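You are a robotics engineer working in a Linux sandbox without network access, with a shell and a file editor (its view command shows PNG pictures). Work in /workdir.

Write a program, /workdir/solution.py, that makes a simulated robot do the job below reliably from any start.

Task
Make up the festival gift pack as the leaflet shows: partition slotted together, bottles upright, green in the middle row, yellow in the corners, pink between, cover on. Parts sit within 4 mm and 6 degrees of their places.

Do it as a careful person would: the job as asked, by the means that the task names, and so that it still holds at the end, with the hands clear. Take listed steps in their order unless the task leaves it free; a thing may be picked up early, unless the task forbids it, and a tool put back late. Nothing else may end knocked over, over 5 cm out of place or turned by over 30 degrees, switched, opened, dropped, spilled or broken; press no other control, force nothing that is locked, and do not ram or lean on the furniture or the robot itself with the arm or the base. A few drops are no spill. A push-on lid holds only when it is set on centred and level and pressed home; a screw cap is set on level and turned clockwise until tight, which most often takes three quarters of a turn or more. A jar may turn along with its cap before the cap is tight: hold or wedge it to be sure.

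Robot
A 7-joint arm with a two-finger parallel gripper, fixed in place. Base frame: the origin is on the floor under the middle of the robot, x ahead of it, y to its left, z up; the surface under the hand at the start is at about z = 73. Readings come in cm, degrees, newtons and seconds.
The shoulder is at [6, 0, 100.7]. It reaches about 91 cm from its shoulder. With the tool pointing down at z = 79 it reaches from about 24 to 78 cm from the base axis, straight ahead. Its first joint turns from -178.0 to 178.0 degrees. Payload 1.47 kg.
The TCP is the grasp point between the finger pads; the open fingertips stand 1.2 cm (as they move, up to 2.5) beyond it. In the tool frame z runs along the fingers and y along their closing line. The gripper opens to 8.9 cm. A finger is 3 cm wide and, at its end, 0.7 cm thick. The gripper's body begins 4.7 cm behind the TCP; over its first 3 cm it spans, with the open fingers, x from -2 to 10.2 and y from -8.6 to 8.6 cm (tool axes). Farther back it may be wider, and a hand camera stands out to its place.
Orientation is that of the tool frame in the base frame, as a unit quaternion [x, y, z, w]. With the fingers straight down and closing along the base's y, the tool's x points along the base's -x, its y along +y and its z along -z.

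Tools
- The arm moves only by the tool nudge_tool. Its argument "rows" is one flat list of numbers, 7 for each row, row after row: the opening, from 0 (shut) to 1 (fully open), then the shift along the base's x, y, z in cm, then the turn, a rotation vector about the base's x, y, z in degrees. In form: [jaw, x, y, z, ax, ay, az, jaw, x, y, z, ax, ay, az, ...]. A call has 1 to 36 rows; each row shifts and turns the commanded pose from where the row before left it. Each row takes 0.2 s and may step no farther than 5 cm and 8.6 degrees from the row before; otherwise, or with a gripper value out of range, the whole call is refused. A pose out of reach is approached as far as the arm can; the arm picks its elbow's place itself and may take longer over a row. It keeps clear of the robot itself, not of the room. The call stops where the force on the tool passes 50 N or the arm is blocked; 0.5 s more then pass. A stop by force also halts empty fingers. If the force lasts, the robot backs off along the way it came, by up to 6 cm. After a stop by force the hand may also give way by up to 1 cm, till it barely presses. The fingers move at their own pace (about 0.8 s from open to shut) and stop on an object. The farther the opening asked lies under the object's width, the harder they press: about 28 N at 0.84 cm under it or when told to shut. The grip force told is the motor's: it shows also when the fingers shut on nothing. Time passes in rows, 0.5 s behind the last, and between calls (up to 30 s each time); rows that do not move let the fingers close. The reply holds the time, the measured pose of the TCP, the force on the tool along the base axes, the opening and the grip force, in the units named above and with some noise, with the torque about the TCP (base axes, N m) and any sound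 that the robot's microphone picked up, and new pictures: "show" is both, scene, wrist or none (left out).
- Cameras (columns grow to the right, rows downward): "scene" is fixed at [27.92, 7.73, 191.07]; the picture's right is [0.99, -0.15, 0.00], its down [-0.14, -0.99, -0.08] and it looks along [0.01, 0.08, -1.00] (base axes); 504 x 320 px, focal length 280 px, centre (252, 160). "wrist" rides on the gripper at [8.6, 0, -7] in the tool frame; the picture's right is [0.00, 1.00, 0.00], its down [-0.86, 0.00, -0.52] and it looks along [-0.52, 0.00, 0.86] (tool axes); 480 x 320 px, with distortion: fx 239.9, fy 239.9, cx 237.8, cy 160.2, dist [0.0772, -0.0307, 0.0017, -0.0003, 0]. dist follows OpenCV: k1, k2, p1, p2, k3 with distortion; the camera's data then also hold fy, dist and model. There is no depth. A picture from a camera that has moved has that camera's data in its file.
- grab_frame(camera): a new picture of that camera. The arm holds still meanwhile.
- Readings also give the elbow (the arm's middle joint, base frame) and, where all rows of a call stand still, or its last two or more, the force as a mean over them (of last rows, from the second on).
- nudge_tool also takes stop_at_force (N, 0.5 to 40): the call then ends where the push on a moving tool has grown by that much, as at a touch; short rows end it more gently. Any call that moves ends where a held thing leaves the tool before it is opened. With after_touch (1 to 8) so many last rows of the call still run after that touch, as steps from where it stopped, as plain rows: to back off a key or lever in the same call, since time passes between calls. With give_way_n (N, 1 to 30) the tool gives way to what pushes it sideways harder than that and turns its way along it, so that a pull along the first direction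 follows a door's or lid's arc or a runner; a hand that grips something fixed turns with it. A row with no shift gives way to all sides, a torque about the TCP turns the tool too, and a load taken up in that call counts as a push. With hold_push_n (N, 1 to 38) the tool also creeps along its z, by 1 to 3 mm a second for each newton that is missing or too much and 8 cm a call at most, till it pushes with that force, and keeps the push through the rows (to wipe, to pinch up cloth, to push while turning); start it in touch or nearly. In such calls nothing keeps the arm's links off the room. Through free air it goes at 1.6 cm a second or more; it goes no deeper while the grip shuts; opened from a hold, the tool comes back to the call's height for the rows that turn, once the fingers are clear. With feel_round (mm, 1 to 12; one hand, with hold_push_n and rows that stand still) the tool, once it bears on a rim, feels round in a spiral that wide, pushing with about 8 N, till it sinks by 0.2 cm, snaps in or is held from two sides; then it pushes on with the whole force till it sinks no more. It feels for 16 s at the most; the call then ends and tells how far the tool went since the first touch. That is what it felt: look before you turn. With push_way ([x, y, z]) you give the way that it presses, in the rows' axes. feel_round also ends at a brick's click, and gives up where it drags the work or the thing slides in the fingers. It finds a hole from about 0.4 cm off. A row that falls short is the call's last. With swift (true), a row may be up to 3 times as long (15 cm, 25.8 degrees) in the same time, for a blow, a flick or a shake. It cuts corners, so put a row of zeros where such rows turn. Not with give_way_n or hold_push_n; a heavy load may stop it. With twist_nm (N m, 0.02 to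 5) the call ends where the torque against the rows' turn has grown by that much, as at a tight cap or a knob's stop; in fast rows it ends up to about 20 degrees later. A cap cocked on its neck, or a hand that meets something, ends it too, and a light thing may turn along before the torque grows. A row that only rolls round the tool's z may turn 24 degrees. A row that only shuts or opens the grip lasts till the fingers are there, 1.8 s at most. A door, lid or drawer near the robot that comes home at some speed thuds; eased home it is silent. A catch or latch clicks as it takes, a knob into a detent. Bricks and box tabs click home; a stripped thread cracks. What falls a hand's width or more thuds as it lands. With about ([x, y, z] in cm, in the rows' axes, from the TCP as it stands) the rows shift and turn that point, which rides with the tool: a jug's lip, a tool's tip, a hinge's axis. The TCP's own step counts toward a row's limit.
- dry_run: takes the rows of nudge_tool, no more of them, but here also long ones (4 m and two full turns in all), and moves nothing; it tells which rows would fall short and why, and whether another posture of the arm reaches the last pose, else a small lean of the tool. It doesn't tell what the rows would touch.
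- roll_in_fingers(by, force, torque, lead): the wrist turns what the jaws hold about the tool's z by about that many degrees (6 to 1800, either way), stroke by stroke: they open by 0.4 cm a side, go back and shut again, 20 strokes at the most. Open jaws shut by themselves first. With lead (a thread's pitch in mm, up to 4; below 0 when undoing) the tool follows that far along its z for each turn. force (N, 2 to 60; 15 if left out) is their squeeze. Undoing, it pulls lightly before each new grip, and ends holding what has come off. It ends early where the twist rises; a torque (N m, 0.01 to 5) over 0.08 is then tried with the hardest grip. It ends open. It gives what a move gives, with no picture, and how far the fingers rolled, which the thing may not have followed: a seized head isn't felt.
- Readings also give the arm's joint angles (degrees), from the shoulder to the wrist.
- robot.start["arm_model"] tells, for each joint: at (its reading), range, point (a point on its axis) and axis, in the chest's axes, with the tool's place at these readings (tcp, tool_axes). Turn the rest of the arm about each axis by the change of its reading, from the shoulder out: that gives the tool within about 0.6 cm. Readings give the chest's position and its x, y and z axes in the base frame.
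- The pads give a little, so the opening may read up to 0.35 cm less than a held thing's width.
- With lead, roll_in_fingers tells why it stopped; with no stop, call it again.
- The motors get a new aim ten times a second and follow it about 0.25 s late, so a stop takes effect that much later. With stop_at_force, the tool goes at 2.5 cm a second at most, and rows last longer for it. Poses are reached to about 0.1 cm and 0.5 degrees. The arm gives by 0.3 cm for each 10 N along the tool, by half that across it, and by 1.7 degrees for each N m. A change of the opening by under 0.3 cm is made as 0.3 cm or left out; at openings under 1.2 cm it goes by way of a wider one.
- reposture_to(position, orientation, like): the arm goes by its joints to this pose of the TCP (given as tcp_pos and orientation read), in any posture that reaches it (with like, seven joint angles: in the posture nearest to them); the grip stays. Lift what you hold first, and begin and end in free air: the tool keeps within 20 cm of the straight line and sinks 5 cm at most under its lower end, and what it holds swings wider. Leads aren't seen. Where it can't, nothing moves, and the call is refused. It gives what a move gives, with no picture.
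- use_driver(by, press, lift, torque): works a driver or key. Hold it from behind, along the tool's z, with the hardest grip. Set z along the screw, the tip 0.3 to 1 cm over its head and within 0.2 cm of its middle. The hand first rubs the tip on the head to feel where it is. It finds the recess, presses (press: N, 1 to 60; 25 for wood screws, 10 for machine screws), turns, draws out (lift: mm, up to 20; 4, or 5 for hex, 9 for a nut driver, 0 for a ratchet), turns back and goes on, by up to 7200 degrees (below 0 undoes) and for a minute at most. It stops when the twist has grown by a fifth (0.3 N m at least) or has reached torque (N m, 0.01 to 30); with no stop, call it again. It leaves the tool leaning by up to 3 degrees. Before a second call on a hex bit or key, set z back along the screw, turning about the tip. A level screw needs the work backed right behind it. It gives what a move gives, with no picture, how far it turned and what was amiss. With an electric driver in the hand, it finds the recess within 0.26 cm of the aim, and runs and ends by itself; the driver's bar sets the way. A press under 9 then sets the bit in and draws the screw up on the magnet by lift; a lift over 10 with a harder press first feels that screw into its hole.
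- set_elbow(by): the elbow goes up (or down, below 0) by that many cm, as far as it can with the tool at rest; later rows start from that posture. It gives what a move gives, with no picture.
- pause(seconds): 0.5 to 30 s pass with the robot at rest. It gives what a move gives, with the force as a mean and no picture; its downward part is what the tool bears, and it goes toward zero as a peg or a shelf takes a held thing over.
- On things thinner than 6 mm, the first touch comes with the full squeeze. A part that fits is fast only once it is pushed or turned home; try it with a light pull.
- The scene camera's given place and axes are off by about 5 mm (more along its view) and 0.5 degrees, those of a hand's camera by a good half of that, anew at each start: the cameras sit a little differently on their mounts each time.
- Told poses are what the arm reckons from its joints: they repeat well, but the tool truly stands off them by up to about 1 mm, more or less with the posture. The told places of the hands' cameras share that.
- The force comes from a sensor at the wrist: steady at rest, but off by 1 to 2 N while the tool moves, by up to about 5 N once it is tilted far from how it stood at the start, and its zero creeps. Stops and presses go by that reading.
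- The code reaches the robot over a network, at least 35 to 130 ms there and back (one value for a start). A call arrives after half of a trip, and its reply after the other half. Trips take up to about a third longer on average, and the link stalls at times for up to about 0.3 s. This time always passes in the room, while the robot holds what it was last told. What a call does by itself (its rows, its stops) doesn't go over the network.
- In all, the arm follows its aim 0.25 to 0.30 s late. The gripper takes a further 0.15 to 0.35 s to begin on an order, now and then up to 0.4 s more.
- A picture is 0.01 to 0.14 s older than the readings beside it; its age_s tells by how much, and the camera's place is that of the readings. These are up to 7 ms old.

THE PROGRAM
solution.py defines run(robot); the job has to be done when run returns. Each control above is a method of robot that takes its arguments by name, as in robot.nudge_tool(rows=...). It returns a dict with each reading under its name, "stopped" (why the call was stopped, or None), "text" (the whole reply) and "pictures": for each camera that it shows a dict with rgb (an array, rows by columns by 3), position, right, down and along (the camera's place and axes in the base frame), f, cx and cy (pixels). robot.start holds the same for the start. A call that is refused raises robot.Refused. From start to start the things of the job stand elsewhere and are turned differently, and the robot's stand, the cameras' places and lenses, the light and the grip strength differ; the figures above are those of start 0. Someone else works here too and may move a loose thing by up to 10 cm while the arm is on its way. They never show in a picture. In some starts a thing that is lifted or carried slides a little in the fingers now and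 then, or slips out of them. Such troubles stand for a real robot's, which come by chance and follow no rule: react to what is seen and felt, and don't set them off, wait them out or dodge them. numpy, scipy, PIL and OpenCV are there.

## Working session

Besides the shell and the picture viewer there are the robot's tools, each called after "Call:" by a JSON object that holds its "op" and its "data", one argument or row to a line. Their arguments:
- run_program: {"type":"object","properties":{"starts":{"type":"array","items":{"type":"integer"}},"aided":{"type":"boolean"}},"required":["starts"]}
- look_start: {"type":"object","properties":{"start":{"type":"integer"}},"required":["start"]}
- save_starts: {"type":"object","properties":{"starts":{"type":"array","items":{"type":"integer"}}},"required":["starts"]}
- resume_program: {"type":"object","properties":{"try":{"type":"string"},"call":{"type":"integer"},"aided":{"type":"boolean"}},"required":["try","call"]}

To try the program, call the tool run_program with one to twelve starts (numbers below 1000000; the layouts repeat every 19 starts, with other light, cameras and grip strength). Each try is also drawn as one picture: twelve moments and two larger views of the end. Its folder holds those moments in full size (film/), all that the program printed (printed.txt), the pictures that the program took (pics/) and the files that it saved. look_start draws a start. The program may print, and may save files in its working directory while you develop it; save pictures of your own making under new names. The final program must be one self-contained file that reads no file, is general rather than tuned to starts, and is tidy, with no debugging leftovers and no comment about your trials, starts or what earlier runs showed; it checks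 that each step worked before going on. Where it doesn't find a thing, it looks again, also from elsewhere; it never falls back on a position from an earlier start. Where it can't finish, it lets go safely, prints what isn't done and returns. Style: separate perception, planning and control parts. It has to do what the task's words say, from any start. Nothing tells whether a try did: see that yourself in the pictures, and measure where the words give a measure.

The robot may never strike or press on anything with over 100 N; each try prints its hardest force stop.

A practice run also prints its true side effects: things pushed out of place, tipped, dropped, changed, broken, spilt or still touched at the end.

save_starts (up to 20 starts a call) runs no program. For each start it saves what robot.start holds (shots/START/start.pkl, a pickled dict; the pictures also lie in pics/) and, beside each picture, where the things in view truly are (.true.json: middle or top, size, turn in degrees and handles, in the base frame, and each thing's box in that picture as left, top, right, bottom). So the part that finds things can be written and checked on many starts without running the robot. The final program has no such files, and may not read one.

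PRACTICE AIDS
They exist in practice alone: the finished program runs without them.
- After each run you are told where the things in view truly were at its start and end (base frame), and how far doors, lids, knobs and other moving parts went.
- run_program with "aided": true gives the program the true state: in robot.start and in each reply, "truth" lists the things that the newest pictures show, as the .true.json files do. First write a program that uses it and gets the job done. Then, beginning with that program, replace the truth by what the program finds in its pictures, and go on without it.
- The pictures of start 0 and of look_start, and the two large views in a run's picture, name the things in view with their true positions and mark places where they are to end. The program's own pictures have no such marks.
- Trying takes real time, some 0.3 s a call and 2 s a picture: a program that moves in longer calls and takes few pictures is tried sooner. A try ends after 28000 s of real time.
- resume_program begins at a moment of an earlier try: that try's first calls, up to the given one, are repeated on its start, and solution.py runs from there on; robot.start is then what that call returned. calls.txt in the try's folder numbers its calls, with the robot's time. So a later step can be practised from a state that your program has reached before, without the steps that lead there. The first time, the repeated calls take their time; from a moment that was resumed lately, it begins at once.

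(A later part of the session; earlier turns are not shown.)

Call:
{"op": "run_program", "data": {
  "starts": [1,2,3,8,9,11,14,16],
  "aided": true
}}

```text
start 1: the program ran to its end; ended at 30 s after 16 calls; force stops 0; side effects: none; picture: runs/006_start1/film.png
truly, at the start (base frame, cm): gift pack base middle [30.6, 48.5, 76.0], turned -130.0 degrees; gift pack cover middle [13.9, 79.0, 79.5], turned -44.0 degrees; long partition strip middle [4.9, 69.5, 76.8], turned -44.0 degrees; long partition strip middle [6.5, 71.2, 76.8], turned -44.0 degrees; short partition strip middle [0.1, 64.5, 76.8], turned -44.0 degrees; short partition strip middle [1.7, 66.2, 76.8], turned -44.0 degrees; short partition strip middle [3.3, 67.9, 76.8], turned -44.0 degrees; mango sherbet bottle middle [45.9, 14.9, 80.0], turned 66.0 degrees; rose sherbet bottle middle [52.5, 8.5, 80.0], turned -124.0 degrees; rose sherbet bottle middle [56.8, 13.4, 80.0], turned 39.0 degrees; mango sherbet bottle middle [51.8, 19.7, 80.0], turned 48.0 degrees; khus sherbet bottle middle [40.9, 21.2, 80.0], turned 12.0 degrees; khus sherbet bottle middle [46.8, 25.9, 80.0], turned 57.0 degrees; khus sherbet bottle middle [52.8, 30.6, 80.0], turned 39.0 degrees; khus sherbet bottle middle [58.7, 35.4, 80.0], turned 21.0 degrees; mango sherbet bottle middle [57.8, 24.4, 80.0], turned 30.0 degrees
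truly, at the end (base frame, cm): gift pack base middle [30.6, 48.5, 76.0], turned -130.0 degrees; gift pack cover middle [13.9, 79.0, 79.5], turned -44.0 degrees; long partition strip middle [4.9, 69.5, 76.8], turned -44.0 degrees; long partition strip middle [6.5, 71.2, 76.8], turned -44.0 degrees; short partition strip middle [0.1, 64.5, 76.8], turned -44.0 degrees; short partition strip middle [1.7, 66.2, 76.8], turned -44.0 degrees; short partition strip middle [3.3, 67.9, 76.8], turned -44.0 degrees; mango sherbet bottle middle [45.9, 14.9, 80.0], turned 66.0 degrees; rose sherbet bottle middle [52.5, 8.5, 80.0], turned -124.0 degrees; rose sherbet bottle middle [56.8, 13.4, 80.0], turned 39.0 degrees; mango sherbet bottle middle [51.8, 19.7, 80.0], turned 48.0 degrees; khus sherbet bottle middle [40.9, 21.2, 80.0], turned 12.0 degrees; khus sherbet bottle middle [46.8, 25.9, 80.0], turned 57.0 degrees; khus sherbet bottle middle [52.8, 30.6, 80.0], turned 39.0 degrees; khus sherbet bottle middle [58.7, 35.4, 80.0], turned 21.0 degrees; mango sherbet bottle middle [57.8, 24.4, 80.0], turned 30.0 degrees
1.2] None
move survey [ 14.99  50.99 116.67] err [ 0.03 -0.01  0.03] rot 0.19 F [0.3, 0.1, 0.1] T [-0.02, 0.05, 0.02] gap 8.88 0.0 t 12.1 q [74.5, -13.5, 4.7, 109.4, 1.8, 55.1, -1.2] None
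    ['mean force: [0.31, 0.01, 0.12]', "joints allow a turn about the tool's z of: [180.0, -180.0]"]
move cover [13.57 75.75 96.49] err [-0.03  0.02 -0.08] rot 0.28 F [0.2, 0.2, 0.1] T [-0.03, 0.03, 0.02] gap 8.88 0.0 t 14.8 q [78.9, 40.1, 8.0, 71.8, -7.9, 39.4, 4.1] None
    ['mean force: [0.03, 0.56, 0.16]', "joints allow a turn about the tool's z of: [190.0, -200.0]"]
move strips [ 7.3  67.18 91.49] err [ 0.05 -0.02  0.06] rot 0.41 F [0.2, 0.2, 0.1] T [-0.03, 0.02, 0.02] gap 8.88 0.1 t 17.2 q [55.0, 35.2, 35.3, 92.4, 6.4, 40.0, -58.2] None
    ['mean force: [-0.01, 0.16, 0.24]', "joints allow a turn about the tool's z of: [250.0, -150.0]"]
move  [  7.35  67.16 101.55] err [ 0.02 -0.03  0.03] rot 0.0 F [0.1, 0.3, 0.2] T [-0.04, 0.0, 0.02] gap 8.88 0.0 t 18.7 q [54.6, 29.9, 36.8, 83.3, 6.7, 53.3, -54.4] None
    ["joints allow a turn about the tool's z of: [240.0, -150.0]"]
post [34.17 55.54 99.41] err [0.05 0.02 0.03] rot 0.13 F [0.0, 0.0, 0.1] T [-0.01, 0.0, 0.0] gap 8.88 0.0 t 20.6 q [61.8, 31.1, 1.8, 70.0, -0.9, 78.9, 0.4] None
move box [34.17 55.54 99.41] err [-0.03 -0.03 -0.03] rot 0.11 F [0.1, 0.1, 0.0] T [-0.01, 0.01, 0.0] gap 8.88 0.0 t 21.9 q [61.8, 30.8, 1.9, 70.6, -0.9, 78.6, 0.5] None
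    ['mean force: [0.07, 0.06, 0.08]', "joints allow a turn about the tool's z of: [190.0, -190.0]"]
post [ 48.79  20.25 105.68] err [ 0.02 -0.04 -0.01] rot 0.13 F [0.3, -0.2, 0.2] T [0.02, 0.05, 0.02] gap 8.88 0.3 t 24.2 q [-3.9, -24.1, 26.4, 134.1, 18.1, 39.5, -13.3] None
move bottles [ 48.79  20.25 105.68] err [ 0.02  0.01 -0.01] rot 0.13 F [0.3, -0.2, 0.1] T [0.02, 0.05, 0.02] gap 8.88 0.0 t 25.5 q [-3.9, -24.0, 26.4, 134.1, 18.0, 39.5, -13.2] None
    ['mean force: [0.34, -0.2, 0.08]', "joints allow a turn about the tool's z of: [130.0, -220.0]"]
move cap [46.8 25.9 94. ] err [-0.01  0.01 -0.03] rot 0.41 F [0.1, 0.0, 0.1] T [0.01, 0.02, 0.0] gap 4.61 0.0 t 27.6 q [-5.8, 5.0, 39.1, 117.0, -3.6, 58.9, 10.0] None
    ['mean force: [0.19, 0.2, 0.0]', "joints allow a turn about the tool's z of: [160.0, -220.0]"]
move cap [56.8 13.4 94. ] err [-0.02 -0.02  0.08] rot 0.42 F [0.1, 0.0, 0.0] T [0.0, 0.01, 0.0] gap 4.61 0.1 t 29.6 q [-13.2, 13.7, 30.6, 106.3, -7.9, 62.3, -5.2] None
    ['mean force: [0.27, -0.23, 0.06]', "joints allow a turn about the tool's z of: [180.0, -200.0]"]

start 2: the program ran to its end; ended at 30 s after 16 calls; force stops 0; side effects: none; picture: runs/006_start2/film.png
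truly, at the start (base frame, cm): gift pack base middle [45.7, -1.2, 76.0], turned -86.0 degrees; gift pack cover middle [53.4, 32.1, 79.5], turned -89.0 degrees; long partition strip middle [40.3, 32.0, 76.8], turned -89.0 degrees; long partition strip middle [42.6, 32.0, 76.8], turned -89.0 degrees; short partition strip middle [33.4, 31.9, 76.8], turned -89.0 degrees; short partition strip middle [35.7, 31.9, 76.8], turned -89.0 degrees; short partition strip middle [38.0, 31.9, 76.8], turned -89.0 degrees; mango sherbet bottle middle [33.8, -33.6, 80.0], turned 39.0 degrees; rose sherbet bottle middle [33.9, -43.0, 80.0], turned -175.0 degrees; rose sherbet bottle middle [42.9, -39.9, 80.0], turned 12.0 degrees; mango sherbet bottle middle [41.3, -32.1, 80.0], turned 21.0 degrees; khus sherbet bottle middle [32.2, -25.8, 80.0], turned -15.0 degrees; khus sherbet bottle middle [39.6, -24.2, 80.0], turned 30.0 degrees; khus sherbet bottle middle [47.1, -22.7, 80.0], turned 12.0 degrees; khus sherbet bottle middle [54.5, -21.1, 80.0], turned -6.0 degrees; mango sherbet bottle middle [48.7, -30.5, 80.0], turned 3.0 degrees
truly, at the end (base frame, cm): gift pack base middle [45.7, -1.2, 76.0], turned -86.0 degrees; gift pack cover middle [53.4, 32.1, 79.5], turned -89.0 degrees; long partition strip middle [40.3, 32.0, 76.8], turned -89.0 degrees; long partition strip middle [42.6, 32.0, 76.8], turned -89.0 degrees; short partition strip middle [33.4, 31.9, 76.8], turned -89.0 degrees; short partition strip middle [35.7, 31.9, 76.8], turned -89.0 degrees; short partition strip middle [38.0, 31.9, 76.8], turned -89.0 degrees; mango sherbet bottle middle [33.8, -33.6, 80.0], turned 39.0 degrees; rose sherbet bottle middle [33.9, -43.0, 80.0], turned -175.0 degrees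; rose sherbet bottle middle [42.9, -39.9, 80.0], turned 12.0 degrees; mango sherbet bottle middle [41.3, -32.1, 80.0], turned 21.0 degrees; khus sherbet bottle middle [32.2, -25.8, 80.0], turned -15.0 degrees; khus sherbet bottle middle [39.6, -24.2, 80.0], turned 30.0 degrees; khus sherbet bottle middle [47.1, -22.7, 80.0], turned 12.0 degrees; khus sherbet bottle middle [54.5, -21.1, 80.0], turned -6.0 degrees; mango sherbet bottle middle [48.7, -30.5, 80.0], turned 3.0 degrees
0.99 116.67] err [ 0.2  -0.03 -0.02] rot 0.21 F [0.3, -0.2, 0.3] T [0.02, 0.08, 0.03] gap 8.88 0.0 t 12.1 q [66.6, -13.9, 11.3, 109.6, 4.5, 54.9, -3.6] None
    ['mean force: [0.36, -0.01, 0.22]', "joints allow a turn about the tool's z of: [190.0, -180.0]"]
move cover [50.69 30.27 96.49] err [0.09 0.02 0.02] rot 0.4 F [0.4, 0.2, 0.8] T [-0.07, 0.12, 0.0] gap 8.88 0.0 t 15.4 q [41.0, -2.3, -6.9, 131.6, -0.2, 21.9, 0.0] None
    ['mean force: [0.81, 0.55, 0.65]', "joints allow a turn about the tool's z of: [170.0, -170.0]"]
move strips [40.36 28.66 91.49] err [-0.06  0.04  0.  ] rot 0.38 F [0.3, -0.4, 0.2] T [0.07, 0.08, 0.03] gap 8.88 0.0 t 17.8 q [50.0, -8.5, -18.2, 140.8, 38.2, 38.0, -87.8] None
    ['mean force: [-0.02, -0.27, 0.14]', "joints allow a turn about the tool's z of: [260.0, -90.0]"]
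move  [ 40.3   28.7  101.49] err [-0.02 -0.08 -0.01] rot 0.3 F [1.1, 0.0, 0.5] T [-0.01, 0.19, 0.08] gap 8.88 0.1 t 19.1 q [50.0, -17.4, -18.8, 132.8, 25.3, 51.2, -73.4] None
    ["joints allow a turn about the tool's z of: [260.0, -160.0]"]
post [53.59 -1.44 99.41] err [ 0.03 -0.04  0.03] rot 0.22 F [0.5, -0.5, -0.1] T [0.07, 0.07, 0.0] gap 8.88 0.1 t 21.3 q [2.3, 0.2, -4.2, 112.2, 0.1, 67.4, -0.3] None
move box [53.59 -1.44 99.41] err [-0.05  0.08 -0.01] rot 0.22 F [0.0, -0.1, 0.3] T [0.02, -0.01, 0.0] gap 8.88 0.0 t 22.6 q [2.5, 0.1, -4.1, 112.4, 0.1, 67.4, -0.1] None
    ['mean force: [0.01, -0.39, 0.0]', "joints allow a turn about the tool's z of: [170.0, -170.0]"]
post [ 39.23 -28.34 105.68] err [-0.02 -0.02 -0.03] rot 0.23 F [0.2, 0.4, 0.4] T [-0.04, 0.03, -0.02] gap 8.88 0.1 t 24.2 q [-4.7, -34.1, -30.7, 139.1, -28.0, 44.3, 20.7] None
move bottles [ 39.23 -28.34 105.68] err [-0.02 -0.   -0.04] rot 0.32 F [0.3, 0.3, 0.6] T [-0.03, 0.05, -0.02] gap 8.88 0.2 t 25.4 q [-4.9, -34.4, -30.6, 139.7, -28.3, 43.6, 20.9] None
    ['mean force: [0.1, 0.33, 0.62]', "joints allow a turn about the tool's z of: [220.0, -220.0]"]
move cap [ 39.6 -24.2  94. ] err [0.   0.05 0.12] rot 0.36 F [0.3, -0.9, -0.3] T [0.13, 0.04, 0.0] gap 4.65 0.0 t 27.5 q [4.7, -11.5, -38.5, 130.9, -8.7, 58.4, 12.1] None
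    ['mean force: [0.29, -0.47, -0.36]', "joints allow a turn about the tool's z of: [160.0, -230.0]"]
move cap [ 42.9 -39.9  94. ] err [ 0.02  0.01 -0.09] rot 0.3 F [-0.5, -0.3, 0.1] T [0.05, -0.08, 0.0] gap 4.65 0.1 t 29.6 q [-8.5, 20.4, -44.4, 101.9, 16.0, 64.1, -17.5] None
    ['mean force: [-0.23, -0.83, 0.07]', "joints allow a turn about the tool's z of: [220.0, -160.0]"]

start 3: the program ran to its end; ended at 30 s after 16 calls; force stops 0; side effects: none; picture: runs/006_start3/film.png
truly, at the start (base frame, cm): gift pack base middle [32.9, 51.5, 76.0], turned 107.0 degrees; gift pack cover middle [14.8, 80.3, 79.5], turned -39.0 degrees; long partition strip middle [6.6, 70.1, 76.8], turned -39.0 degrees; long partition strip middle [8.0, 71.9, 76.8], turned -39.0 degrees; short partition strip middle [2.3, 64.7, 76.8], turned -39.0 degrees; short partition strip middle [3.7, 66.5, 76.8], turned -39.0 degrees; short partition strip middle [5.2, 68.3, 76.8], turned -39.0 degrees; mango sherbet bottle middle [44.6, 20.2, 80.0], turned 20.0 degrees; rose sherbet bottle middle [50.6, 13.6, 80.0], turned 57.0 degrees; rose sherbet bottle middle [56.5, 18.4, 80.0], turned 39.0 degrees; mango sherbet bottle middle [51.4, 24.6, 80.0], turned 48.0 degrees; khus sherbet bottle middle [40.4, 26.0, 80.0], turned 12.0 degrees; khus sherbet bottle middle [46.3, 30.8, 80.0], turned 57.0 degrees; khus sherbet bottle middle [52.2, 35.6, 80.0], turned 39.0 degrees; khus sherbet bottle middle [56.5, 40.9, 80.0], turned -122.0 degrees; mango sherbet bottle middle [57.1, 31.4, 80.0], turned -140.0 degrees
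truly, at the end (base frame, cm): gift pack base middle [32.9, 51.5, 76.0], turned 107.0 degrees; gift pack cover middle [14.8, 80.3, 79.5], turned -39.0 degrees; long partition strip middle [6.6, 70.1, 76.8], turned -39.0 degrees; long partition strip middle [8.0, 71.9, 76.8], turned -39.0 degrees; short partition strip middle [2.3, 64.7, 76.8], turned -39.0 degrees; short partition strip middle [3.7, 66.5, 76.8], turned -39.0 degrees; short partition strip middle [5.2, 68.3, 76.8], turned -39.0 degrees; mango sherbet bottle middle [44.6, 20.2, 80.0], turned 20.0 degrees; rose sherbet bottle middle [50.6, 13.6, 80.0], turned 57.0 degrees; rose sherbet bottle middle [56.5, 18.4, 80.0], turned 39.0 degrees; mango sherbet bottle middle [51.4, 24.6, 80.0], turned 48.0 degrees; khus sherbet bottle middle [40.4, 26.0, 80.0], turned 12.0 degrees; khus sherbet bottle middle [46.3, 30.8, 80.0], turned 57.0 degrees; khus sherbet bottle middle [52.2, 35.6, 80.0], turned 39.0 degrees; khus sherbet bottle middle [56.5, 40.9, 80.0], turned -122.0 degrees; mango sherbet bottle middle [57.1, 31.4, 80.0], turned -140.0 degrees
e
move survey [ 14.99  50.99 116.67] err [-0.2   0.06  0.01] rot 0.3 F [0.3, -0.1, 0.0] T [0.01, 0.01, -0.04] gap 8.89 0.0 t 12.4 q [67.5, -13.7, 11.1, 109.4, 3.5, 55.1, -2.3] None
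    ['mean force: [0.27, 0.01, -0.21]', "joints allow a turn about the tool's z of: [190.0, -180.0]"]
move cover [14.44 77.05 96.49] err [-0.02 -0.05  0.03] rot 0.46 F [0.2, 0.0, 0.0] T [0.0, 0.01, -0.05] gap 8.89 0.0 t 15.1 q [75.4, 43.8, 13.3, 66.3, -12.9, 41.5, 6.3] None
    ['mean force: [0.43, 0.56, -0.41]', "joints allow a turn about the tool's z of: [190.0, -200.0]"]
move strips [ 9.2  68.   91.49] err [ 0.   -0.06 -0.07] rot 0.26 F [0.0, 0.4, 0.0] T [-0.09, -0.02, -0.03] gap 8.89 0.1 t 17.5 q [48.5, 42.0, 43.7, 86.3, -3.5, 45.4, -58.9] None
    ['mean force: [0.13, 0.04, -0.1]', "joints allow a turn about the tool's z of: [260.0, -140.0]"]
move  [  9.2   67.94 101.42] err [0.   0.06 0.06] rot 0.2 F [0.1, -0.1, -0.2] T [-0.01, 0.0, -0.05] gap 8.89 0.0 t 18.9 q [49.1, 37.3, 45.6, 76.2, -2.2, 58.6, -56.1] None
    ["joints allow a turn about the tool's z of: [250.0, -140.0]"]
post [36.56 58.5  99.41] err [ 0.04 -0.07 -0.02] rot 0.23 F [0.2, 0.2, 0.4] T [-0.03, 0.03, 0.0] gap 8.89 0.0 t 20.9 q [62.0, 42.4, 0.8, 51.7, -0.6, 85.9, 0.3] None
move box [36.56 58.5  99.41] err [-0.08  0.06 -0.  ] rot 0.32 F [0.2, 0.0, 0.3] T [0.01, 0.03, 0.0] gap 8.89 0.1 t 22.1 q [62.1, 42.7, 0.9, 51.2, -0.7, 86.1, 0.2] None
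    ['mean force: [0.35, 0.1, 0.29]', "joints allow a turn about the tool's z of: [180.0, -180.0]"]
post [ 48.    25.26 105.68] err [0.03 0.   0.03] rot 0.34 F [0.2, 0.6, 0.0] T [-0.04, 0.03, -0.04] gap 8.89 0.1 t 24.5 q [7.4, -19.6, 21.7, 131.7, 12.6, 37.7, -9.3] None
move bottles [ 48.    25.26 105.68] err [-0.05  0.   -0.02] rot 0.32 F [0.5, 0.3, 0.3] T [-0.02, 0.09, -0.02] gap 8.89 0.1 t 25.7 q [7.5, -19.5, 21.5, 131.4, 12.7, 38.4, -9.2] None
    ['mean force: [0.26, 0.38, 0.26]', "joints allow a turn about the tool's z of: [200.0, -180.0]"]
move cap [46.3 30.8 94. ] err [ 0.01 -0.02  0.01] rot 0.4 F [0.3, 0.0, -0.1] T [0.01, 0.05, 0.0] gap 4.61 0.1 t 27.8 q [8.6, 10.0, 30.6, 110.8, -6.1, 61.0, 10.9] None
    ['mean force: [0.41, 0.03, -0.29]', "joints allow a turn about the tool's z of: [160.0, -190.0]"]
move cap [56.5 18.4 94. ] err [ 0.07 -0.05  0.06] rot 0.3 F [0.5, -0.2, 0.1] T [0.02, 0.08, 0.0] gap 4.61 0.0 t 29.8 q [-1.0, 15.3, 23.2, 103.5, -6.5, 62.5, -6.7] None
    ['mean force: [0.68, -0.32, -0.02]', "joints allow a turn about the tool's z of: [190.0, -200.0]"]

start 8: the program ran to its end; ended at 30 s after 16 calls; force stops 0; side effects: none; picture: runs/006_start8/film.png
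truly, at the start (base frame, cm): gift pack base middle [56.9, 15.6, 76.0], turned -16.0 degrees; gift pack cover middle [61.3, 47.9, 79.5], turned 79.0 degrees; long partition strip middle [47.6, 46.3, 76.8], turned -102.0 degrees; long partition strip middle [49.9, 45.8, 76.8], turned -102.0 degrees; short partition strip middle [40.9, 47.7, 76.8], turned -102.0 degrees; short partition strip middle [43.1, 47.2, 76.8], turned -102.0 degrees; short partition strip middle [45.4, 46.7, 76.8], turned -102.0 degrees; mango sherbet bottle middle [41.8, -11.6, 80.0], turned 20.0 degrees; rose sherbet bottle middle [40.9, -19.6, 80.0], turned 11.0 degrees; rose sherbet bottle middle [48.5, -20.5, 80.0], turned -7.0 degrees; mango sherbet bottle middle [49.4, -12.5, 80.0], turned 2.0 degrees; khus sherbet bottle middle [42.8, -3.7, 80.0], turned -34.0 degrees; khus sherbet bottle middle [50.3, -4.6, 80.0], turned 11.0 degrees; khus sherbet bottle middle [57.9, -5.4, 80.0], turned -7.0 degrees; khus sherbet bottle middle [65.4, -6.3, 80.0], turned -25.0 degrees; mango sherbet bottle middle [56.9, -13.4, 80.0], turned -16.0 degrees
truly, at the end (base frame, cm): gift pack base middle [56.9, 15.6, 76.0], turned -16.0 degrees; gift pack cover middle [61.3, 47.9, 79.5], turned 79.0 degrees; long partition strip middle [47.6, 46.3, 76.8], turned -102.0 degrees; long partition strip middle [49.9, 45.8, 76.8], turned -102.0 degrees; short partition strip middle [40.9, 47.7, 76.8], turned -102.0 degrees; short partition strip middle [43.1, 47.2, 76.8], turned -102.0 degrees; short partition strip middle [45.4, 46.7, 76.8], turned -102.0 degrees; mango sherbet bottle middle [41.8, -11.6, 80.0], turned 20.0 degrees; rose sherbet bottle middle [40.9, -19.6, 80.0], turned 11.0 degrees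; rose sherbet bottle middle [48.5, -20.5, 80.0], turned -7.0 degrees; mango sherbet bottle middle [49.4, -12.5, 80.0], turned 2.0 degrees; khus sherbet bottle middle [42.8, -3.7, 80.0], turned -34.0 degrees; khus sherbet bottle middle [50.3, -4.6, 80.0], turned 11.0 degrees; khus sherbet bottle middle [57.9, -5.4, 80.0], turned -7.0 degrees; khus sherbet bottle middle [65.4, -6.3, 80.0], turned -25.0 degrees; mango sherbet bottle middle [56.9, -13.4, 80.0], turned -16.0 degrees
 14.99  50.99 116.67] err [-0.07  0.07  0.06] rot 0.27 F [0.0, -0.2, 0.1] T [0.05, 0.01, 0.04] gap 8.9 0.1 t 12.8 q [75.0, -13.5, 4.4, 109.3, 1.6, 54.9, -1.3] None
    ['mean force: [-0.14, -0.22, -0.01]', "joints allow a turn about the tool's z of: [180.0, -180.0]"]
move cover [58.83 45.76 96.49] err [ 0.   -0.06 -0.04] rot 0.51 F [-0.1, -0.5, -0.1] T [0.06, 0.04, 0.09] gap 8.9 0.1 t 16.0 q [52.2, 27.0, -13.4, 93.0, 10.8, 32.3, -7.1] None
    ['mean force: [0.54, -0.22, -0.13]', "joints allow a turn about the tool's z of: [210.0, -200.0]"]
move strips [46.91 43.03 91.49] err [-0.07  0.06  0.13] rot 0.62 F [0.0, -0.3, -0.1] T [0.07, 0.03, 0.05] gap 8.9 0.0 t 18.1 q [36.4, 13.5, 7.7, 117.9, 31.8, 27.2, -60.0] None
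    ['mean force: [-0.16, -0.39, -0.08]', "joints allow a turn about the tool's z of: [240.0, -120.0]"]
move  [ 46.84  43.09 101.62] err [ 0.08 -0.03 -0.09] rot 0.38 F [0.0, -0.2, -0.2] T [0.06, 0.03, 0.04] gap 8.9 0.0 t 19.3 q [36.3, 6.5, 6.1, 110.3, 24.0, 41.4, -50.6] None
    ["joints allow a turn about the tool's z of: [230.0, -120.0]"]
post [64.45 17.91 99.41] err [ 0.04 -0.07 -0.05] rot 0.1 F [0.5, 0.2, -0.1] T [-0.04, 0.06, -0.01] gap 8.9 0.1 t 21.1 q [16.9, 28.0, 0.0, 74.9, 0.1, 77.1, -0.1] None
move box [64.45 17.91 99.41] err [-0.04  0.03 -0.  ] rot 0.26 F [0.0, 0.0, 0.1] T [-0.01, 0.0, -0.01] gap 8.9 0.1 t 22.3 q [17.1, 27.7, 0.0, 75.3, 0.0, 76.7, 0.0] None
    ['mean force: [0.09, -0.01, 0.05]', "joints allow a turn about the tool's z of: [190.0, -190.0]"]
post [ 47.46 -10.12 105.68] err [-0.04 -0.02  0.04] rot 0.21 F [0.2, 0.0, 0.1] T [-0.01, 0.08, 0.06] gap 8.9 0.0 t 24.4 q [20.4, -36.2, -29.1, 140.9, -28.0, 44.7, 21.1] None
move bottles [ 47.46 -10.12 105.68] err [-0.02 -0.01 -0.  ] rot 0.21 F [0.2, 0.0, 0.0] T [-0.02, 0.07, 0.07] gap 8.9 0.0 t 25.7 q [20.4, -36.0, -29.1, 140.8, -27.9, 44.8, 21.1] None
    ['mean force: [0.16, 0.01, -0.05]', "joints allow a turn about the tool's z of: [220.0, -220.0]"]
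move cap [50.3 -4.6 94. ] err [0.03 0.06 0.01] rot 0.36 F [0.2, 0.0, 0.0] T [0.0, 0.04, 0.0] gap 4.61 0.0 t 27.7 q [32.0, -3.8, -37.2, 125.0, -2.8, 57.8, 9.9] None
    ['mean force: [0.38, 0.14, -0.25]', "joints allow a turn about the tool's z of: [160.0, -180.0]"]
move cap [ 48.5 -20.5  94. ] err [-0.02 -0.03 -0.02] rot 0.3 F [0.0, 0.1, -0.2] T [-0.01, 0.0, 0.0] gap 4.61 0.0 t 29.7 q [20.4, 3.0, -46.7, 119.1, 2.3, 58.9, -13.9] None
    ['mean force: [0.02, -0.26, -0.07]', "joints allow a turn about the tool's z of: [190.0, -160.0]"]

start 9: the program ran to its end; ended at 30 s after 16 calls; force stops 0; side effects: none; picture: runs/006_start9/film.png
truly, at the start (base frame, cm): gift pack base middle [28.6, 41.9, 76.0], turned -51.0 degrees; gift pack cover middle [16.9, 72.5, 79.5], turned -42.0 degrees; long partition strip middle [8.1, 62.8, 76.8], turned -42.0 degrees; long partition strip middle [9.7, 64.5, 76.8], turned -42.0 degrees; short partition strip middle [3.5, 57.7, 76.8], turned -42.0 degrees; short partition strip middle [5.0, 59.4, 76.8], turned -42.0 degrees; short partition strip middle [6.6, 61.1, 76.8], turned -42.0 degrees; mango sherbet bottle middle [44.5, 17.3, 80.0], turned 74.0 degrees; rose sherbet bottle middle [49.9, 9.5, 80.0], turned 9.0 degrees; rose sherbet bottle middle [55.5, 17.3, 80.0], turned 47.0 degrees; mango sherbet bottle middle [49.7, 22.8, 80.0], turned 56.0 degrees; khus sherbet bottle middle [38.7, 22.8, 80.0], turned 20.0 degrees; khus sherbet bottle middle [43.9, 28.3, 80.0], turned 65.0 degrees; khus sherbet bottle middle [49.1, 33.8, 80.0], turned 47.0 degrees; khus sherbet bottle middle [54.3, 39.4, 80.0], turned 29.0 degrees; mango sherbet bottle middle [54.9, 28.3, 80.0], turned 38.0 degrees
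truly, at the end (base frame, cm): gift pack base middle [28.6, 41.9, 76.0], turned -51.0 degrees; gift pack cover middle [16.9, 72.5, 79.5], turned -42.0 degrees; long partition strip middle [8.1, 62.8, 76.8], turned -42.0 degrees; long partition strip middle [9.7, 64.5, 76.8], turned -42.0 degrees; short partition strip middle [3.5, 57.7, 76.8], turned -42.0 degrees; short partition strip middle [5.0, 59.4, 76.8], turned -42.0 degrees; short partition strip middle [6.6, 61.1, 76.8], turned -42.0 degrees; mango sherbet bottle middle [44.5, 17.3, 80.0], turned 74.0 degrees; rose sherbet bottle middle [49.9, 9.5, 80.0], turned 9.0 degrees; rose sherbet bottle middle [55.5, 17.3, 80.0], turned 47.0 degrees; mango sherbet bottle middle [49.7, 22.8, 80.0], turned 56.0 degrees; khus sherbet bottle middle [38.7, 22.8, 80.0], turned 20.0 degrees; khus sherbet bottle middle [43.9, 28.3, 80.0], turned 65.0 degrees; khus sherbet bottle middle [49.1, 33.8, 80.0], turned 47.0 degrees; khus sherbet bottle middle [54.3, 39.4, 80.0], turned 29.0 degrees; mango sherbet bottle middle [54.9, 28.3, 80.0], turned 38.0 degrees
ey [ 14.99  50.99 116.67] err [-0.12  0.01  0.01] rot 0.57 F [0.9, -0.5, -0.4] T [0.09, 0.12, 0.07] gap 8.89 0.2 t 13.2 q [68.4, -14.0, 10.2, 110.0, 3.5, 54.4, -2.7] None
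    ['mean force: [1.05, -0.47, -0.34]', "joints allow a turn about the tool's z of: [190.0, -180.0]"]
move cover [16.41 69.27 96.49] err [ 0.01 -0.06  0.  ] rot 0.34 F [0.9, -0.6, -0.3] T [0.1, 0.12, 0.07] gap 8.89 0.0 t 15.6 q [71.2, 27.1, 12.1, 92.7, -9.5, 32.1, 6.2] None
    ['mean force: [1.09, -0.06, -0.5]', "joints allow a turn about the tool's z of: [190.0, -200.0]"]
move strips [10.58 60.56 91.49] err [-0.01 -0.07  0.1 ] rot 0.13 F [0.9, -0.7, -0.1] T [0.09, 0.13, 0.01] gap 8.89 0.1 t 18.0 q [41.3, 25.5, 42.7, 107.5, 12.6, 38.5, -68.3] None
    ['mean force: [0.76, -0.7, -0.16]', "joints allow a turn about the tool's z of: [260.0, -150.0]"]
move  [ 10.57  60.49 101.59] err [ 0.    0.03 -0.06] rot 0.11 F [0.9, -0.7, -0.6] T [0.13, 0.15, 0.01] gap 8.89 0.1 t 19.2 q [39.1, 18.7, 44.8, 98.8, 14.1, 52.3, -64.7] None
    ["joints allow a turn about the tool's z of: [250.0, -150.0]"]
post [32.35 48.85 99.41] err [ 0.01 -0.04  0.04] rot 0.2 F [0.5, 0.0, 0.0] T [0.01, 0.07, 0.0] gap 8.89 0.1 t 21.3 q [59.9, 15.5, 1.9, 92.8, -0.5, 71.6, 0.4] None
move box [32.35 48.85 99.41] err [ 0.    0.05 -0.03] rot 0.11 F [0.3, 0.0, 0.0] T [0.0, 0.04, 0.0] gap 8.89 0.0 t 22.5 q [59.9, 15.7, 2.0, 92.6, -0.5, 71.6, 0.3] None
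    ['mean force: [0.31, -0.09, 0.06]', "joints allow a turn about the tool's z of: [180.0, -180.0]"]
post [ 46.28  22.88 105.68] err [-0.   -0.03 -0.09] rot 0.19 F [0.4, -0.3, -0.3] T [0.05, 0.04, 0.04] gap 8.89 0.1 t 24.6 q [-3.3, -27.1, 29.2, 135.6, 22.1, 40.8, -16.4] None
move bottles [ 46.28  22.88 105.68] err [-0.02 -0.01  0.04] rot 0.32 F [0.4, -0.3, -0.3] T [0.05, 0.03, 0.04] gap 8.89 0.1 t 25.8 q [-3.0, -27.2, 28.8, 135.6, 22.5, 40.9, -16.6] None
    ['mean force: [0.32, -0.22, -0.2]', "joints allow a turn about the tool's z of: [90.0, -220.0]"]
move cap [43.9 28.3 94. ] err [0.04 0.09 0.06] rot 0.42 F [0.2, -0.4, 0.0] T [0.06, 0.03, 0.0] gap 4.6 0.0 t 27.8 q [-7.6, 3.2, 45.2, 118.8, -3.1, 59.0, 9.5] None
    ['mean force: [0.19, -0.14, -0.25]', "joints allow a turn about the tool's z of: [160.0, -180.0]"]
move cap [55.5 17.3 94. ] err [-0.04 -0.07  0.02] rot 0.26 F [0.3, -0.3, -0.2] T [0.04, 0.05, 0.0] gap 4.6 0.2 t 29.8 q [-14.1, 14.3, 36.4, 106.7, -9.3, 62.2, -3.7] None
    ['mean force: [0.53, -0.51, -0.14]', "joints allow a turn about the tool's z of: [180.0, -200.0]"]

start 11: the program ran to its end; ended at 29 s after 16 calls; force stops 0; side effects: none; picture: runs/006_start11/film.png
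truly, at the start (base frame, cm): gift pack base middle [34.8, 30.1, 76.0], turned 4.0 degrees; gift pack cover middle [22.2, 59.7, 79.5], turned -43.0 degrees; long partition strip middle [13.2, 50.1, 76.8], turned -43.0 degrees; long partition strip middle [14.8, 51.8, 76.8], turned -43.0 degrees; short partition strip middle [8.5, 45.1, 76.8], turned -43.0 degrees; short partition strip middle [10.1, 46.8, 76.8], turned -43.0 degrees; short partition strip middle [11.7, 48.5, 76.8], turned -43.0 degrees; mango sherbet bottle middle [55.1, -2.1, 80.0], turned -60.0 degrees; rose sherbet bottle middle [64.1, -8.8, 80.0], turned 49.0 degrees; rose sherbet bottle middle [68.3, -2.2, 80.0], turned 46.0 degrees; mango sherbet bottle middle [62.6, 3.4, 80.0], turned 55.0 degrees; khus sherbet bottle middle [50.1, 3.1, 80.0], turned 121.0 degrees; khus sherbet bottle middle [56.9, 9.0, 80.0], turned 64.0 degrees; khus sherbet bottle middle [62.2, 14.4, 80.0], turned 46.0 degrees; khus sherbet bottle middle [67.5, 19.8, 80.0], turned 28.0 degrees; mango sherbet bottle middle [67.9, 8.8, 80.0], turned 37.0 degrees
truly, at the end (base frame, cm): gift pack base middle [34.8, 30.1, 76.0], turned 4.0 degrees; gift pack cover middle [22.2, 59.7, 79.5], turned -43.0 degrees; long partition strip middle [13.2, 50.1, 76.8], turned -43.0 degrees; long partition strip middle [14.8, 51.8, 76.8], turned -43.0 degrees; short partition strip middle [8.5, 45.1, 76.8], turned -43.0 degrees; short partition strip middle [10.1, 46.8, 76.8], turned -43.0 degrees; short partition strip middle [11.7, 48.5, 76.8], turned -43.0 degrees; mango sherbet bottle middle [55.1, -2.1, 80.0], turned -60.0 degrees; rose sherbet bottle middle [64.1, -8.8, 80.0], turned 49.0 degrees; rose sherbet bottle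 middle [68.3, -2.2, 80.0], turned 46.0 degrees; mango sherbet bottle middle [62.6, 3.4, 80.0], turned 55.0 degrees; khus sherbet bottle middle [50.1, 3.1, 80.0], turned 121.0 degrees; khus sherbet bottle middle [56.9, 9.0, 80.0], turned 64.0 degrees; khus sherbet bottle middle [62.2, 14.4, 80.0], turned 46.0 degrees; khus sherbet bottle middle [67.5, 19.8, 80.0], turned 28.0 degrees; mango sherbet bottle middle [67.9, 8.8, 80.0], turned 37.0 degrees
 50.99 116.67] err [-0.11 -0.   -0.03] rot 0.16 F [0.0, 0.0, -0.1] T [0.02, 0.0, 0.0] gap 8.88 0.0 t 12.3 q [67.7, -13.8, 10.7, 109.5, 3.8, 54.9, -2.4] None
    ['mean force: [-0.18, -0.05, -0.12]', "joints allow a turn about the tool's z of: [190.0, -180.0]"]
move cover [21.34 56.54 96.49] err [-0.02  0.01  0.01] rot 0.24 F [-0.2, -0.2, 0.0] T [0.03, -0.03, -0.02] gap 8.88 0.0 t 14.3 q [63.9, 5.9, 11.1, 122.1, -3.0, 23.1, 2.1] None
    ['mean force: [0.12, 0.18, -0.19]', "joints allow a turn about the tool's z of: [170.0, -180.0]"]
move strips [15.64 47.82 91.49] err [-0.02 -0.   -0.01] rot 0.36 F [0.0, 0.1, 0.2] T [-0.01, -0.01, 0.01] gap 8.88 0.0 t 16.9 q [53.8, 1.3, 15.8, 129.5, 39.5, 44.7, -95.1] None
    ['mean force: [-0.37, 0.16, 0.0]', "joints allow a turn about the tool's z of: [270.0, -80.0]"]
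move  [ 15.62  47.82 101.48] err [ 0.01 -0.03  0.01] rot 0.11 F [-0.2, 0.4, 0.2] T [-0.05, -0.03, 0.02] gap 8.88 0.1 t 18.2 q [52.1, -6.3, 15.1, 121.2, 34.4, 59.0, -86.5] None
    ["joints allow a turn about the tool's z of: [260.0, -90.0]"]
post [40.26 35.8  99.41] err [ 0.04 -0.01 -0.05] rot 0.34 F [0.0, 0.5, 0.2] T [-0.06, 0.0, -0.01] gap 8.88 0.2 t 20.6 q [39.2, 3.8, 7.2, 108.1, -0.3, 67.8, 0.1] None
move box [40.26 35.8  99.41] err [ 0.02  0.02 -0.  ] rot 0.21 F [-0.1, 0.3, 0.0] T [-0.04, -0.01, 0.0] gap 8.88 0.1 t 21.8 q [39.2, 4.1, 7.2, 107.5, -0.5, 68.5, 0.3] None
    ['mean force: [-0.11, 0.3, 0.09]', "joints allow a turn about the tool's z of: [170.0, -170.0]"]
post [ 58.59   4.77 105.68] err [ 0.03 -0.02 -0.02] rot 0.19 F [0.1, 0.1, -0.4] T [-0.01, 0.0, -0.01] gap 8.88 0.0 t 23.9 q [-25.3, -12.2, 28.8, 124.6, 10.1, 37.2, -7.2] None
move bottles [ 58.59   4.77 105.68] err [ 0.02  0.   -0.03] rot 0.21 F [0.1, 0.2, -0.5] T [-0.01, -0.01, -0.02] gap 8.88 0.0 t 25.1 q [-25.2, -12.2, 28.7, 124.6, 10.0, 37.2, -7.1] None
    ['mean force: [0.1, 0.2, -0.42]', "joints allow a turn about the tool's z of: [220.0, -170.0]"]
move cap [56.9  9.  94. ] err [-0.09  0.03  0.07] rot 0.51 F [0.0, 0.3, -0.1] T [-0.04, 0.02, 0.01] gap 4.6 0.1 t 27.1 q [-21.3, 12.2, 33.7, 108.6, -7.3, 61.6, 10.3] None
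    ['mean force: [0.07, 0.18, -0.49]', "joints allow a turn about the tool's z of: [170.0, -220.0]"]
move cap [68.3 -2.2 94. ] err [ 0.03 -0.01 -0.03] rot 0.16 F [-0.3, 0.5, 0.1] T [-0.07, -0.04, 0.0] gap 4.6 0.0 t 29.1 q [-20.7, 34.2, 26.3, 77.6, -15.1, 71.5, 1.2] None
    ['mean force: [-0.03, 0.1, 0.24]', "joints allow a turn about the tool's z of: [190.0, -190.0]"]

start 14: the program ran to its end; ended at 29 s after 16 calls; force stops 0; side effects: none; picture: runs/006_start14/film.png
truly, at the start (base frame, cm): gift pack base middle [39.4, 47.6, 76.0], turned 153.0 degrees; gift pack cover middle [16.1, 77.6, 79.5], turned -48.0 degrees; long partition strip middle [6.4, 68.8, 76.8], turned -48.0 degrees; long partition strip middle [8.1, 70.3, 76.8], turned -48.0 degrees; short partition strip middle [1.3, 64.1, 76.8], turned -48.0 degrees; short partition strip middle [3.0, 65.7, 76.8], turned -48.0 degrees; short partition strip middle [4.7, 67.2, 76.8], turned -48.0 degrees; mango sherbet bottle middle [49.8, 14.3, 80.0], turned 70.0 degrees; rose sherbet bottle middle [56.0, 9.8, 80.0], turned -131.0 degrees; rose sherbet bottle middle [60.9, 13.7, 80.0], turned 43.0 degrees; mango sherbet bottle middle [55.4, 19.5, 80.0], turned 52.0 degrees; khus sherbet bottle middle [44.3, 20.1, 80.0], turned 16.0 degrees; khus sherbet bottle middle [49.9, 25.3, 80.0], turned 61.0 degrees; khus sherbet bottle middle [55.4, 30.5, 80.0], turned 43.0 degrees; khus sherbet bottle middle [60.9, 35.8, 80.0], turned 25.0 degrees; mango sherbet bottle middle [60.9, 24.7, 80.0], turned 34.0 degrees
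truly, at the end (base frame, cm): gift pack base middle [39.4, 47.6, 76.0], turned 153.0 degrees; gift pack cover middle [16.1, 77.6, 79.5], turned -48.0 degrees; long partition strip middle [6.4, 68.8, 76.8], turned -48.0 degrees; long partition strip middle [8.1, 70.3, 76.8], turned -48.0 degrees; short partition strip middle [1.3, 64.1, 76.8], turned -48.0 degrees; short partition strip middle [3.0, 65.7, 76.8], turned -48.0 degrees; short partition strip middle [4.7, 67.2, 76.8], turned -48.0 degrees; mango sherbet bottle middle [49.8, 14.3, 80.0], turned 70.0 degrees; rose sherbet bottle middle [56.0, 9.8, 80.0], turned -131.0 degrees; rose sherbet bottle middle [60.9, 13.7, 80.0], turned 43.0 degrees; mango sherbet bottle middle [55.4, 19.5, 80.0], turned 52.0 degrees; khus sherbet bottle middle [44.3, 20.1, 80.0], turned 16.0 degrees; khus sherbet bottle middle [49.9, 25.3, 80.0], turned 61.0 degrees; khus sherbet bottle middle [55.4, 30.5, 80.0], turned 43.0 degrees; khus sherbet bottle middle [60.9, 35.8, 80.0], turned 25.0 degrees; mango sherbet bottle middle [60.9, 24.7, 80.0], turned 34.0 degrees
  50.99 116.67] err [ 0.21 -0.05 -0.02] rot 0.17 F [-0.1, -0.3, 0.5] T [-0.01, 0.0, 0.0] gap 8.87 0.0 t 12.3 q [69.8, -13.7, 8.7, 109.6, 3.1, 54.9, -2.2] None
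    ['mean force: [-0.02, -0.25, 0.5]', "joints allow a turn about the tool's z of: [190.0, -180.0]"]
move cover [15.68 74.36 96.49] err [0.01 0.02 0.  ] rot 0.45 F [-0.3, 0.0, 0.5] T [-0.05, -0.04, -0.02] gap 8.87 0.0 t 14.8 q [74.6, 37.6, 11.0, 76.3, -9.8, 37.7, 5.0] None
    ['mean force: [-0.28, 0.6, 0.23]', "joints allow a turn about the tool's z of: [190.0, -200.0]"]
move strips [ 8.64 66.32 91.49] err [-0.05 -0.02  0.04] rot 0.45 F [0.0, -0.1, 0.2] T [0.0, -0.01, 0.0] gap 8.87 0.1 t 17.0 q [51.0, 33.6, 38.4, 96.5, 3.1, 36.8, -52.7] None
    ['mean force: [-0.22, -0.25, 0.08]', "joints allow a turn about the tool's z of: [250.0, -150.0]"]
move  [  8.59  66.3  101.53] err [0.02 0.06 0.  ] rot 0.54 F [-0.1, -0.2, 0.3] T [-0.01, -0.03, -0.01] gap 8.87 0.1 t 18.4 q [50.1, 28.2, 40.5, 87.3, 4.2, 50.5, -50.3] None
    ["joints allow a turn about the tool's z of: [240.0, -150.0]"]
post [43.94 54.06 99.41] err [ 0.1  -0.05 -0.07] rot 0.33 F [-0.4, -0.1, -0.2] T [0.0, -0.08, 0.01] gap 8.87 0.0 t 20.2 q [54.1, 42.6, 1.6, 51.4, -1.1, 85.8, 0.7] None
move box [43.94 54.06 99.41] err [-0.08 -0.01  0.06] rot 0.37 F [-0.3, 0.3, 0.0] T [-0.05, -0.05, 0.01] gap 8.87 0.1 t 21.4 q [54.2, 42.3, 1.7, 51.9, -1.2, 85.7, 0.3] None
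    ['mean force: [-0.31, 0.22, 0.05]', "joints allow a turn about the tool's z of: [180.0, -180.0]"]
post [ 52.03  20.29 105.68] err [0.01 0.   0.03] rot 0.41 F [-0.4, -0.2, 0.1] T [0.03, -0.04, 0.01] gap 8.87 0.1 t 23.8 q [-6.6, -17.7, 28.0, 129.1, 15.0, 38.1, -11.1] None
move bottles [ 52.03  20.29 105.68] err [-0.    0.01 -0.  ] rot 0.43 F [-0.7, -0.2, 0.3] T [0.01, -0.07, -0.01] gap 8.87 0.1 t 25.0 q [-7.0, -17.6, 28.5, 128.8, 13.9, 38.5, -9.8] None
    ['mean force: [-0.55, -0.03, 0.31]', "joints allow a turn about the tool's z of: [200.0, -180.0]"]
move cap [49.9 25.3 94. ] err [ 0.04 -0.01 -0.02] rot 0.26 F [-0.1, 0.0, 0.0] T [0.0, -0.03, 0.01] gap 4.65 0.0 t 27.0 q [-5.5, 10.3, 37.5, 111.5, -7.2, 60.2, 11.3] None
    ['mean force: [-0.4, 0.03, -0.44]', "joints allow a turn about the tool's z of: [160.0, -220.0]"]
move cap [60.9 13.7 94. ] err [ 0.   -0.07 -0.06] rot 0.34 F [-0.1, 0.0, 0.1] T [-0.01, -0.02, 0.0] gap 4.65 0.1 t 29.0 q [-11.2, 22.0, 29.9, 96.0, -12.2, 65.2, -1.8] None
    ['mean force: [0.12, -0.22, 0.05]', "joints allow a turn about the tool's z of: [180.0, -200.0]"]

start 16: the program ran to its end; ended at 28 s after 16 calls; force stops 0; side effects: none; picture: runs/006_start16/film.png
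truly, at the start (base frame, cm): gift pack base middle [41.6, 45.8, 76.0], turned -127.0 degrees; gift pack cover middle [25.9, 74.5, 79.5], turned -48.0 degrees; long partition strip middle [16.1, 65.8, 76.8], turned -48.0 degrees; long partition strip middle [17.8, 67.3, 76.8], turned -48.0 degrees; short partition strip middle [10.9, 61.2, 76.8], turned -48.0 degrees; short partition strip middle [12.7, 62.7, 76.8], turned -48.0 degrees; short partition strip middle [14.4, 64.2, 76.8], turned -48.0 degrees; mango sherbet bottle middle [53.6, 21.4, 80.0], turned 58.0 degrees; rose sherbet bottle middle [57.6, 13.1, 80.0], turned -70.0 degrees; rose sherbet bottle middle [64.3, 18.5, 80.0], turned 31.0 degrees; mango sherbet bottle middle [60.1, 25.3, 80.0], turned 40.0 degrees; khus sherbet bottle middle [49.5, 28.2, 80.0], turned 4.0 degrees; khus sherbet bottle middle [55.9, 32.2, 80.0], turned 49.0 degrees; khus sherbet bottle middle [62.4, 36.1, 80.0], turned 31.0 degrees; khus sherbet bottle middle [68.9, 40.1, 80.0], turned 13.0 degrees; mango sherbet bottle middle [66.6, 29.3, 80.0], turned 22.0 degrees
truly, at the end (base frame, cm): gift pack base middle [41.6, 45.8, 76.0], turned -127.0 degrees; gift pack cover middle [25.9, 74.5, 79.5], turned -48.0 degrees; long partition strip middle [16.1, 65.8, 76.8], turned -48.0 degrees; long partition strip middle [17.8, 67.3, 76.8], turned -48.0 degrees; short partition strip middle [10.9, 61.2, 76.8], turned -48.0 degrees; short partition strip middle [12.7, 62.7, 76.8], turned -48.0 degrees; short partition strip middle [14.4, 64.2, 76.8], turned -48.0 degrees; mango sherbet bottle middle [53.6, 21.4, 80.0], turned 58.0 degrees; rose sherbet bottle middle [57.6, 13.1, 80.0], turned -70.0 degrees; rose sherbet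 bottle middle [64.3, 18.5, 80.0], turned 31.0 degrees; mango sherbet bottle middle [60.1, 25.3, 80.0], turned 40.0 degrees; khus sherbet bottle middle [49.5, 28.2, 80.0], turned 4.0 degrees; khus sherbet bottle middle [55.9, 32.2, 80.0], turned 49.0 degrees; khus sherbet bottle middle [62.4, 36.1, 80.0], turned 31.0 degrees; khus sherbet bottle middle [68.9, 40.1, 80.0], turned 13.0 degrees; mango sherbet bottle middle [66.6, 29.3, 80.0], turned 22.0 degrees
 survey [ 14.99  50.99 116.67] err [ 0.1  -0.02  0.01] rot 0.19 F [0.7, -0.8, -0.4] T [0.1, 0.08, 0.05] gap 8.88 0.1 t 11.5 q [67.9, -13.8, 10.3, 109.6, 4.0, 54.9, -2.9] None
    ['mean force: [0.67, -0.39, -0.38]', "joints allow a turn about the tool's z of: [190.0, -180.0]"]
move cover [25.06 71.34 96.49] err [-0.01 -0.1  -0.01] rot 0.24 F [0.6, -0.4, -0.3] T [0.06, 0.06, 0.03] gap 8.88 0.1 t 13.9 q [68.6, 34.5, 8.6, 81.1, -8.0, 35.8, 4.6] None
    ['mean force: [0.95, 0.19, -0.94]', "joints allow a turn about the tool's z of: [200.0, -200.0]"]
move strips [18.34 63.32 91.49] err [-0.05  0.05  0.  ] rot 0.23 F [1.4, -0.1, 0.4] T [-0.02, 0.16, 0.07] gap 8.88 0.1 t 16.3 q [40.5, 32.6, 38.9, 97.0, 8.0, 41.6, -65.3] None
    ['mean force: [1.28, -0.19, 0.62]', "joints allow a turn about the tool's z of: [260.0, -140.0]"]
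move  [ 18.29  63.37 101.49] err [ 0.   -0.08  0.02] rot 0.16 F [1.6, -0.1, 0.1] T [-0.02, 0.2, 0.09] gap 8.88 0.0 t 17.5 q [39.5, 26.8, 40.7, 88.1, 8.8, 55.0, -61.5] None
    ["joints allow a turn about the tool's z of: [250.0, -140.0]"]
post [46.45 52.03 99.41] err [ 0.03 -0.06 -0.02] rot 0.23 F [0.1, -0.1, -0.3] T [0.01, 0.03, 0.0] gap 8.88 0.0 t 19.4 q [50.8, 41.4, 2.5, 53.4, -1.6, 84.8, 0.7] None
move box [46.45 52.03 99.41] err [-0.05  0.06  0.03] rot 0.28 F [0.3, -0.1, -0.1] T [0.02, 0.06, 0.01] gap 8.88 0.0 t 20.6 q [51.1, 42.4, 2.4, 51.7, -1.9, 86.0, 0.8] None
    ['mean force: [0.46, -0.06, -0.05]', "joints allow a turn about the tool's z of: [180.0, -180.0]"]
post [ 57.14  25.76 105.68] err [-0.04 -0.08  0.02] rot 0.24 F [-0.4, -0.7, -1.4] T [0.11, -0.12, 0.02] gap 8.88 0.1 t 22.7 q [33.1, -2.3, -6.4, 116.0, -0.1, 37.2, 0.0] None
move bottles [ 57.14  25.76 105.68] err [ 0.05  0.09 -0.07] rot 0.32 F [0.0, -0.8, -1.2] T [0.13, -0.08, 0.04] gap 8.88 0.1 t 23.9 q [33.2, -1.9, -6.2, 115.5, -0.8, 37.5, 0.5] None
    ['mean force: [-0.17, -0.75, -1.15]', "joints allow a turn about the tool's z of: [170.0, -170.0]"]
move cap [55.9 32.2 94. ] err [0.03 0.   0.03] rot 0.24 F [0.5, 0.2, 0.4] T [-0.03, 0.07, 0.0] gap 4.6 0.1 t 25.9 q [35.1, 25.2, -2.9, 87.8, 1.3, 67.0, 5.5] None
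    ['mean force: [0.38, 0.09, 0.07]', "joints allow a turn about the tool's z of: [180.0, -190.0]"]
move cap [64.3 18.5 94. ] err [ 0.01 -0.03  0.04] rot 0.12 F [0.4, -0.2, 0.2] T [0.02, 0.07, 0.0] gap 4.6 0.0 t 27.9 q [22.1, 29.0, -6.0, 82.2, 3.2, 68.9, -11.0] None
    ['mean force: [0.5, -0.45, 0.18]', "joints allow a turn about the tool's z of: [200.0, -180.0]"]
```

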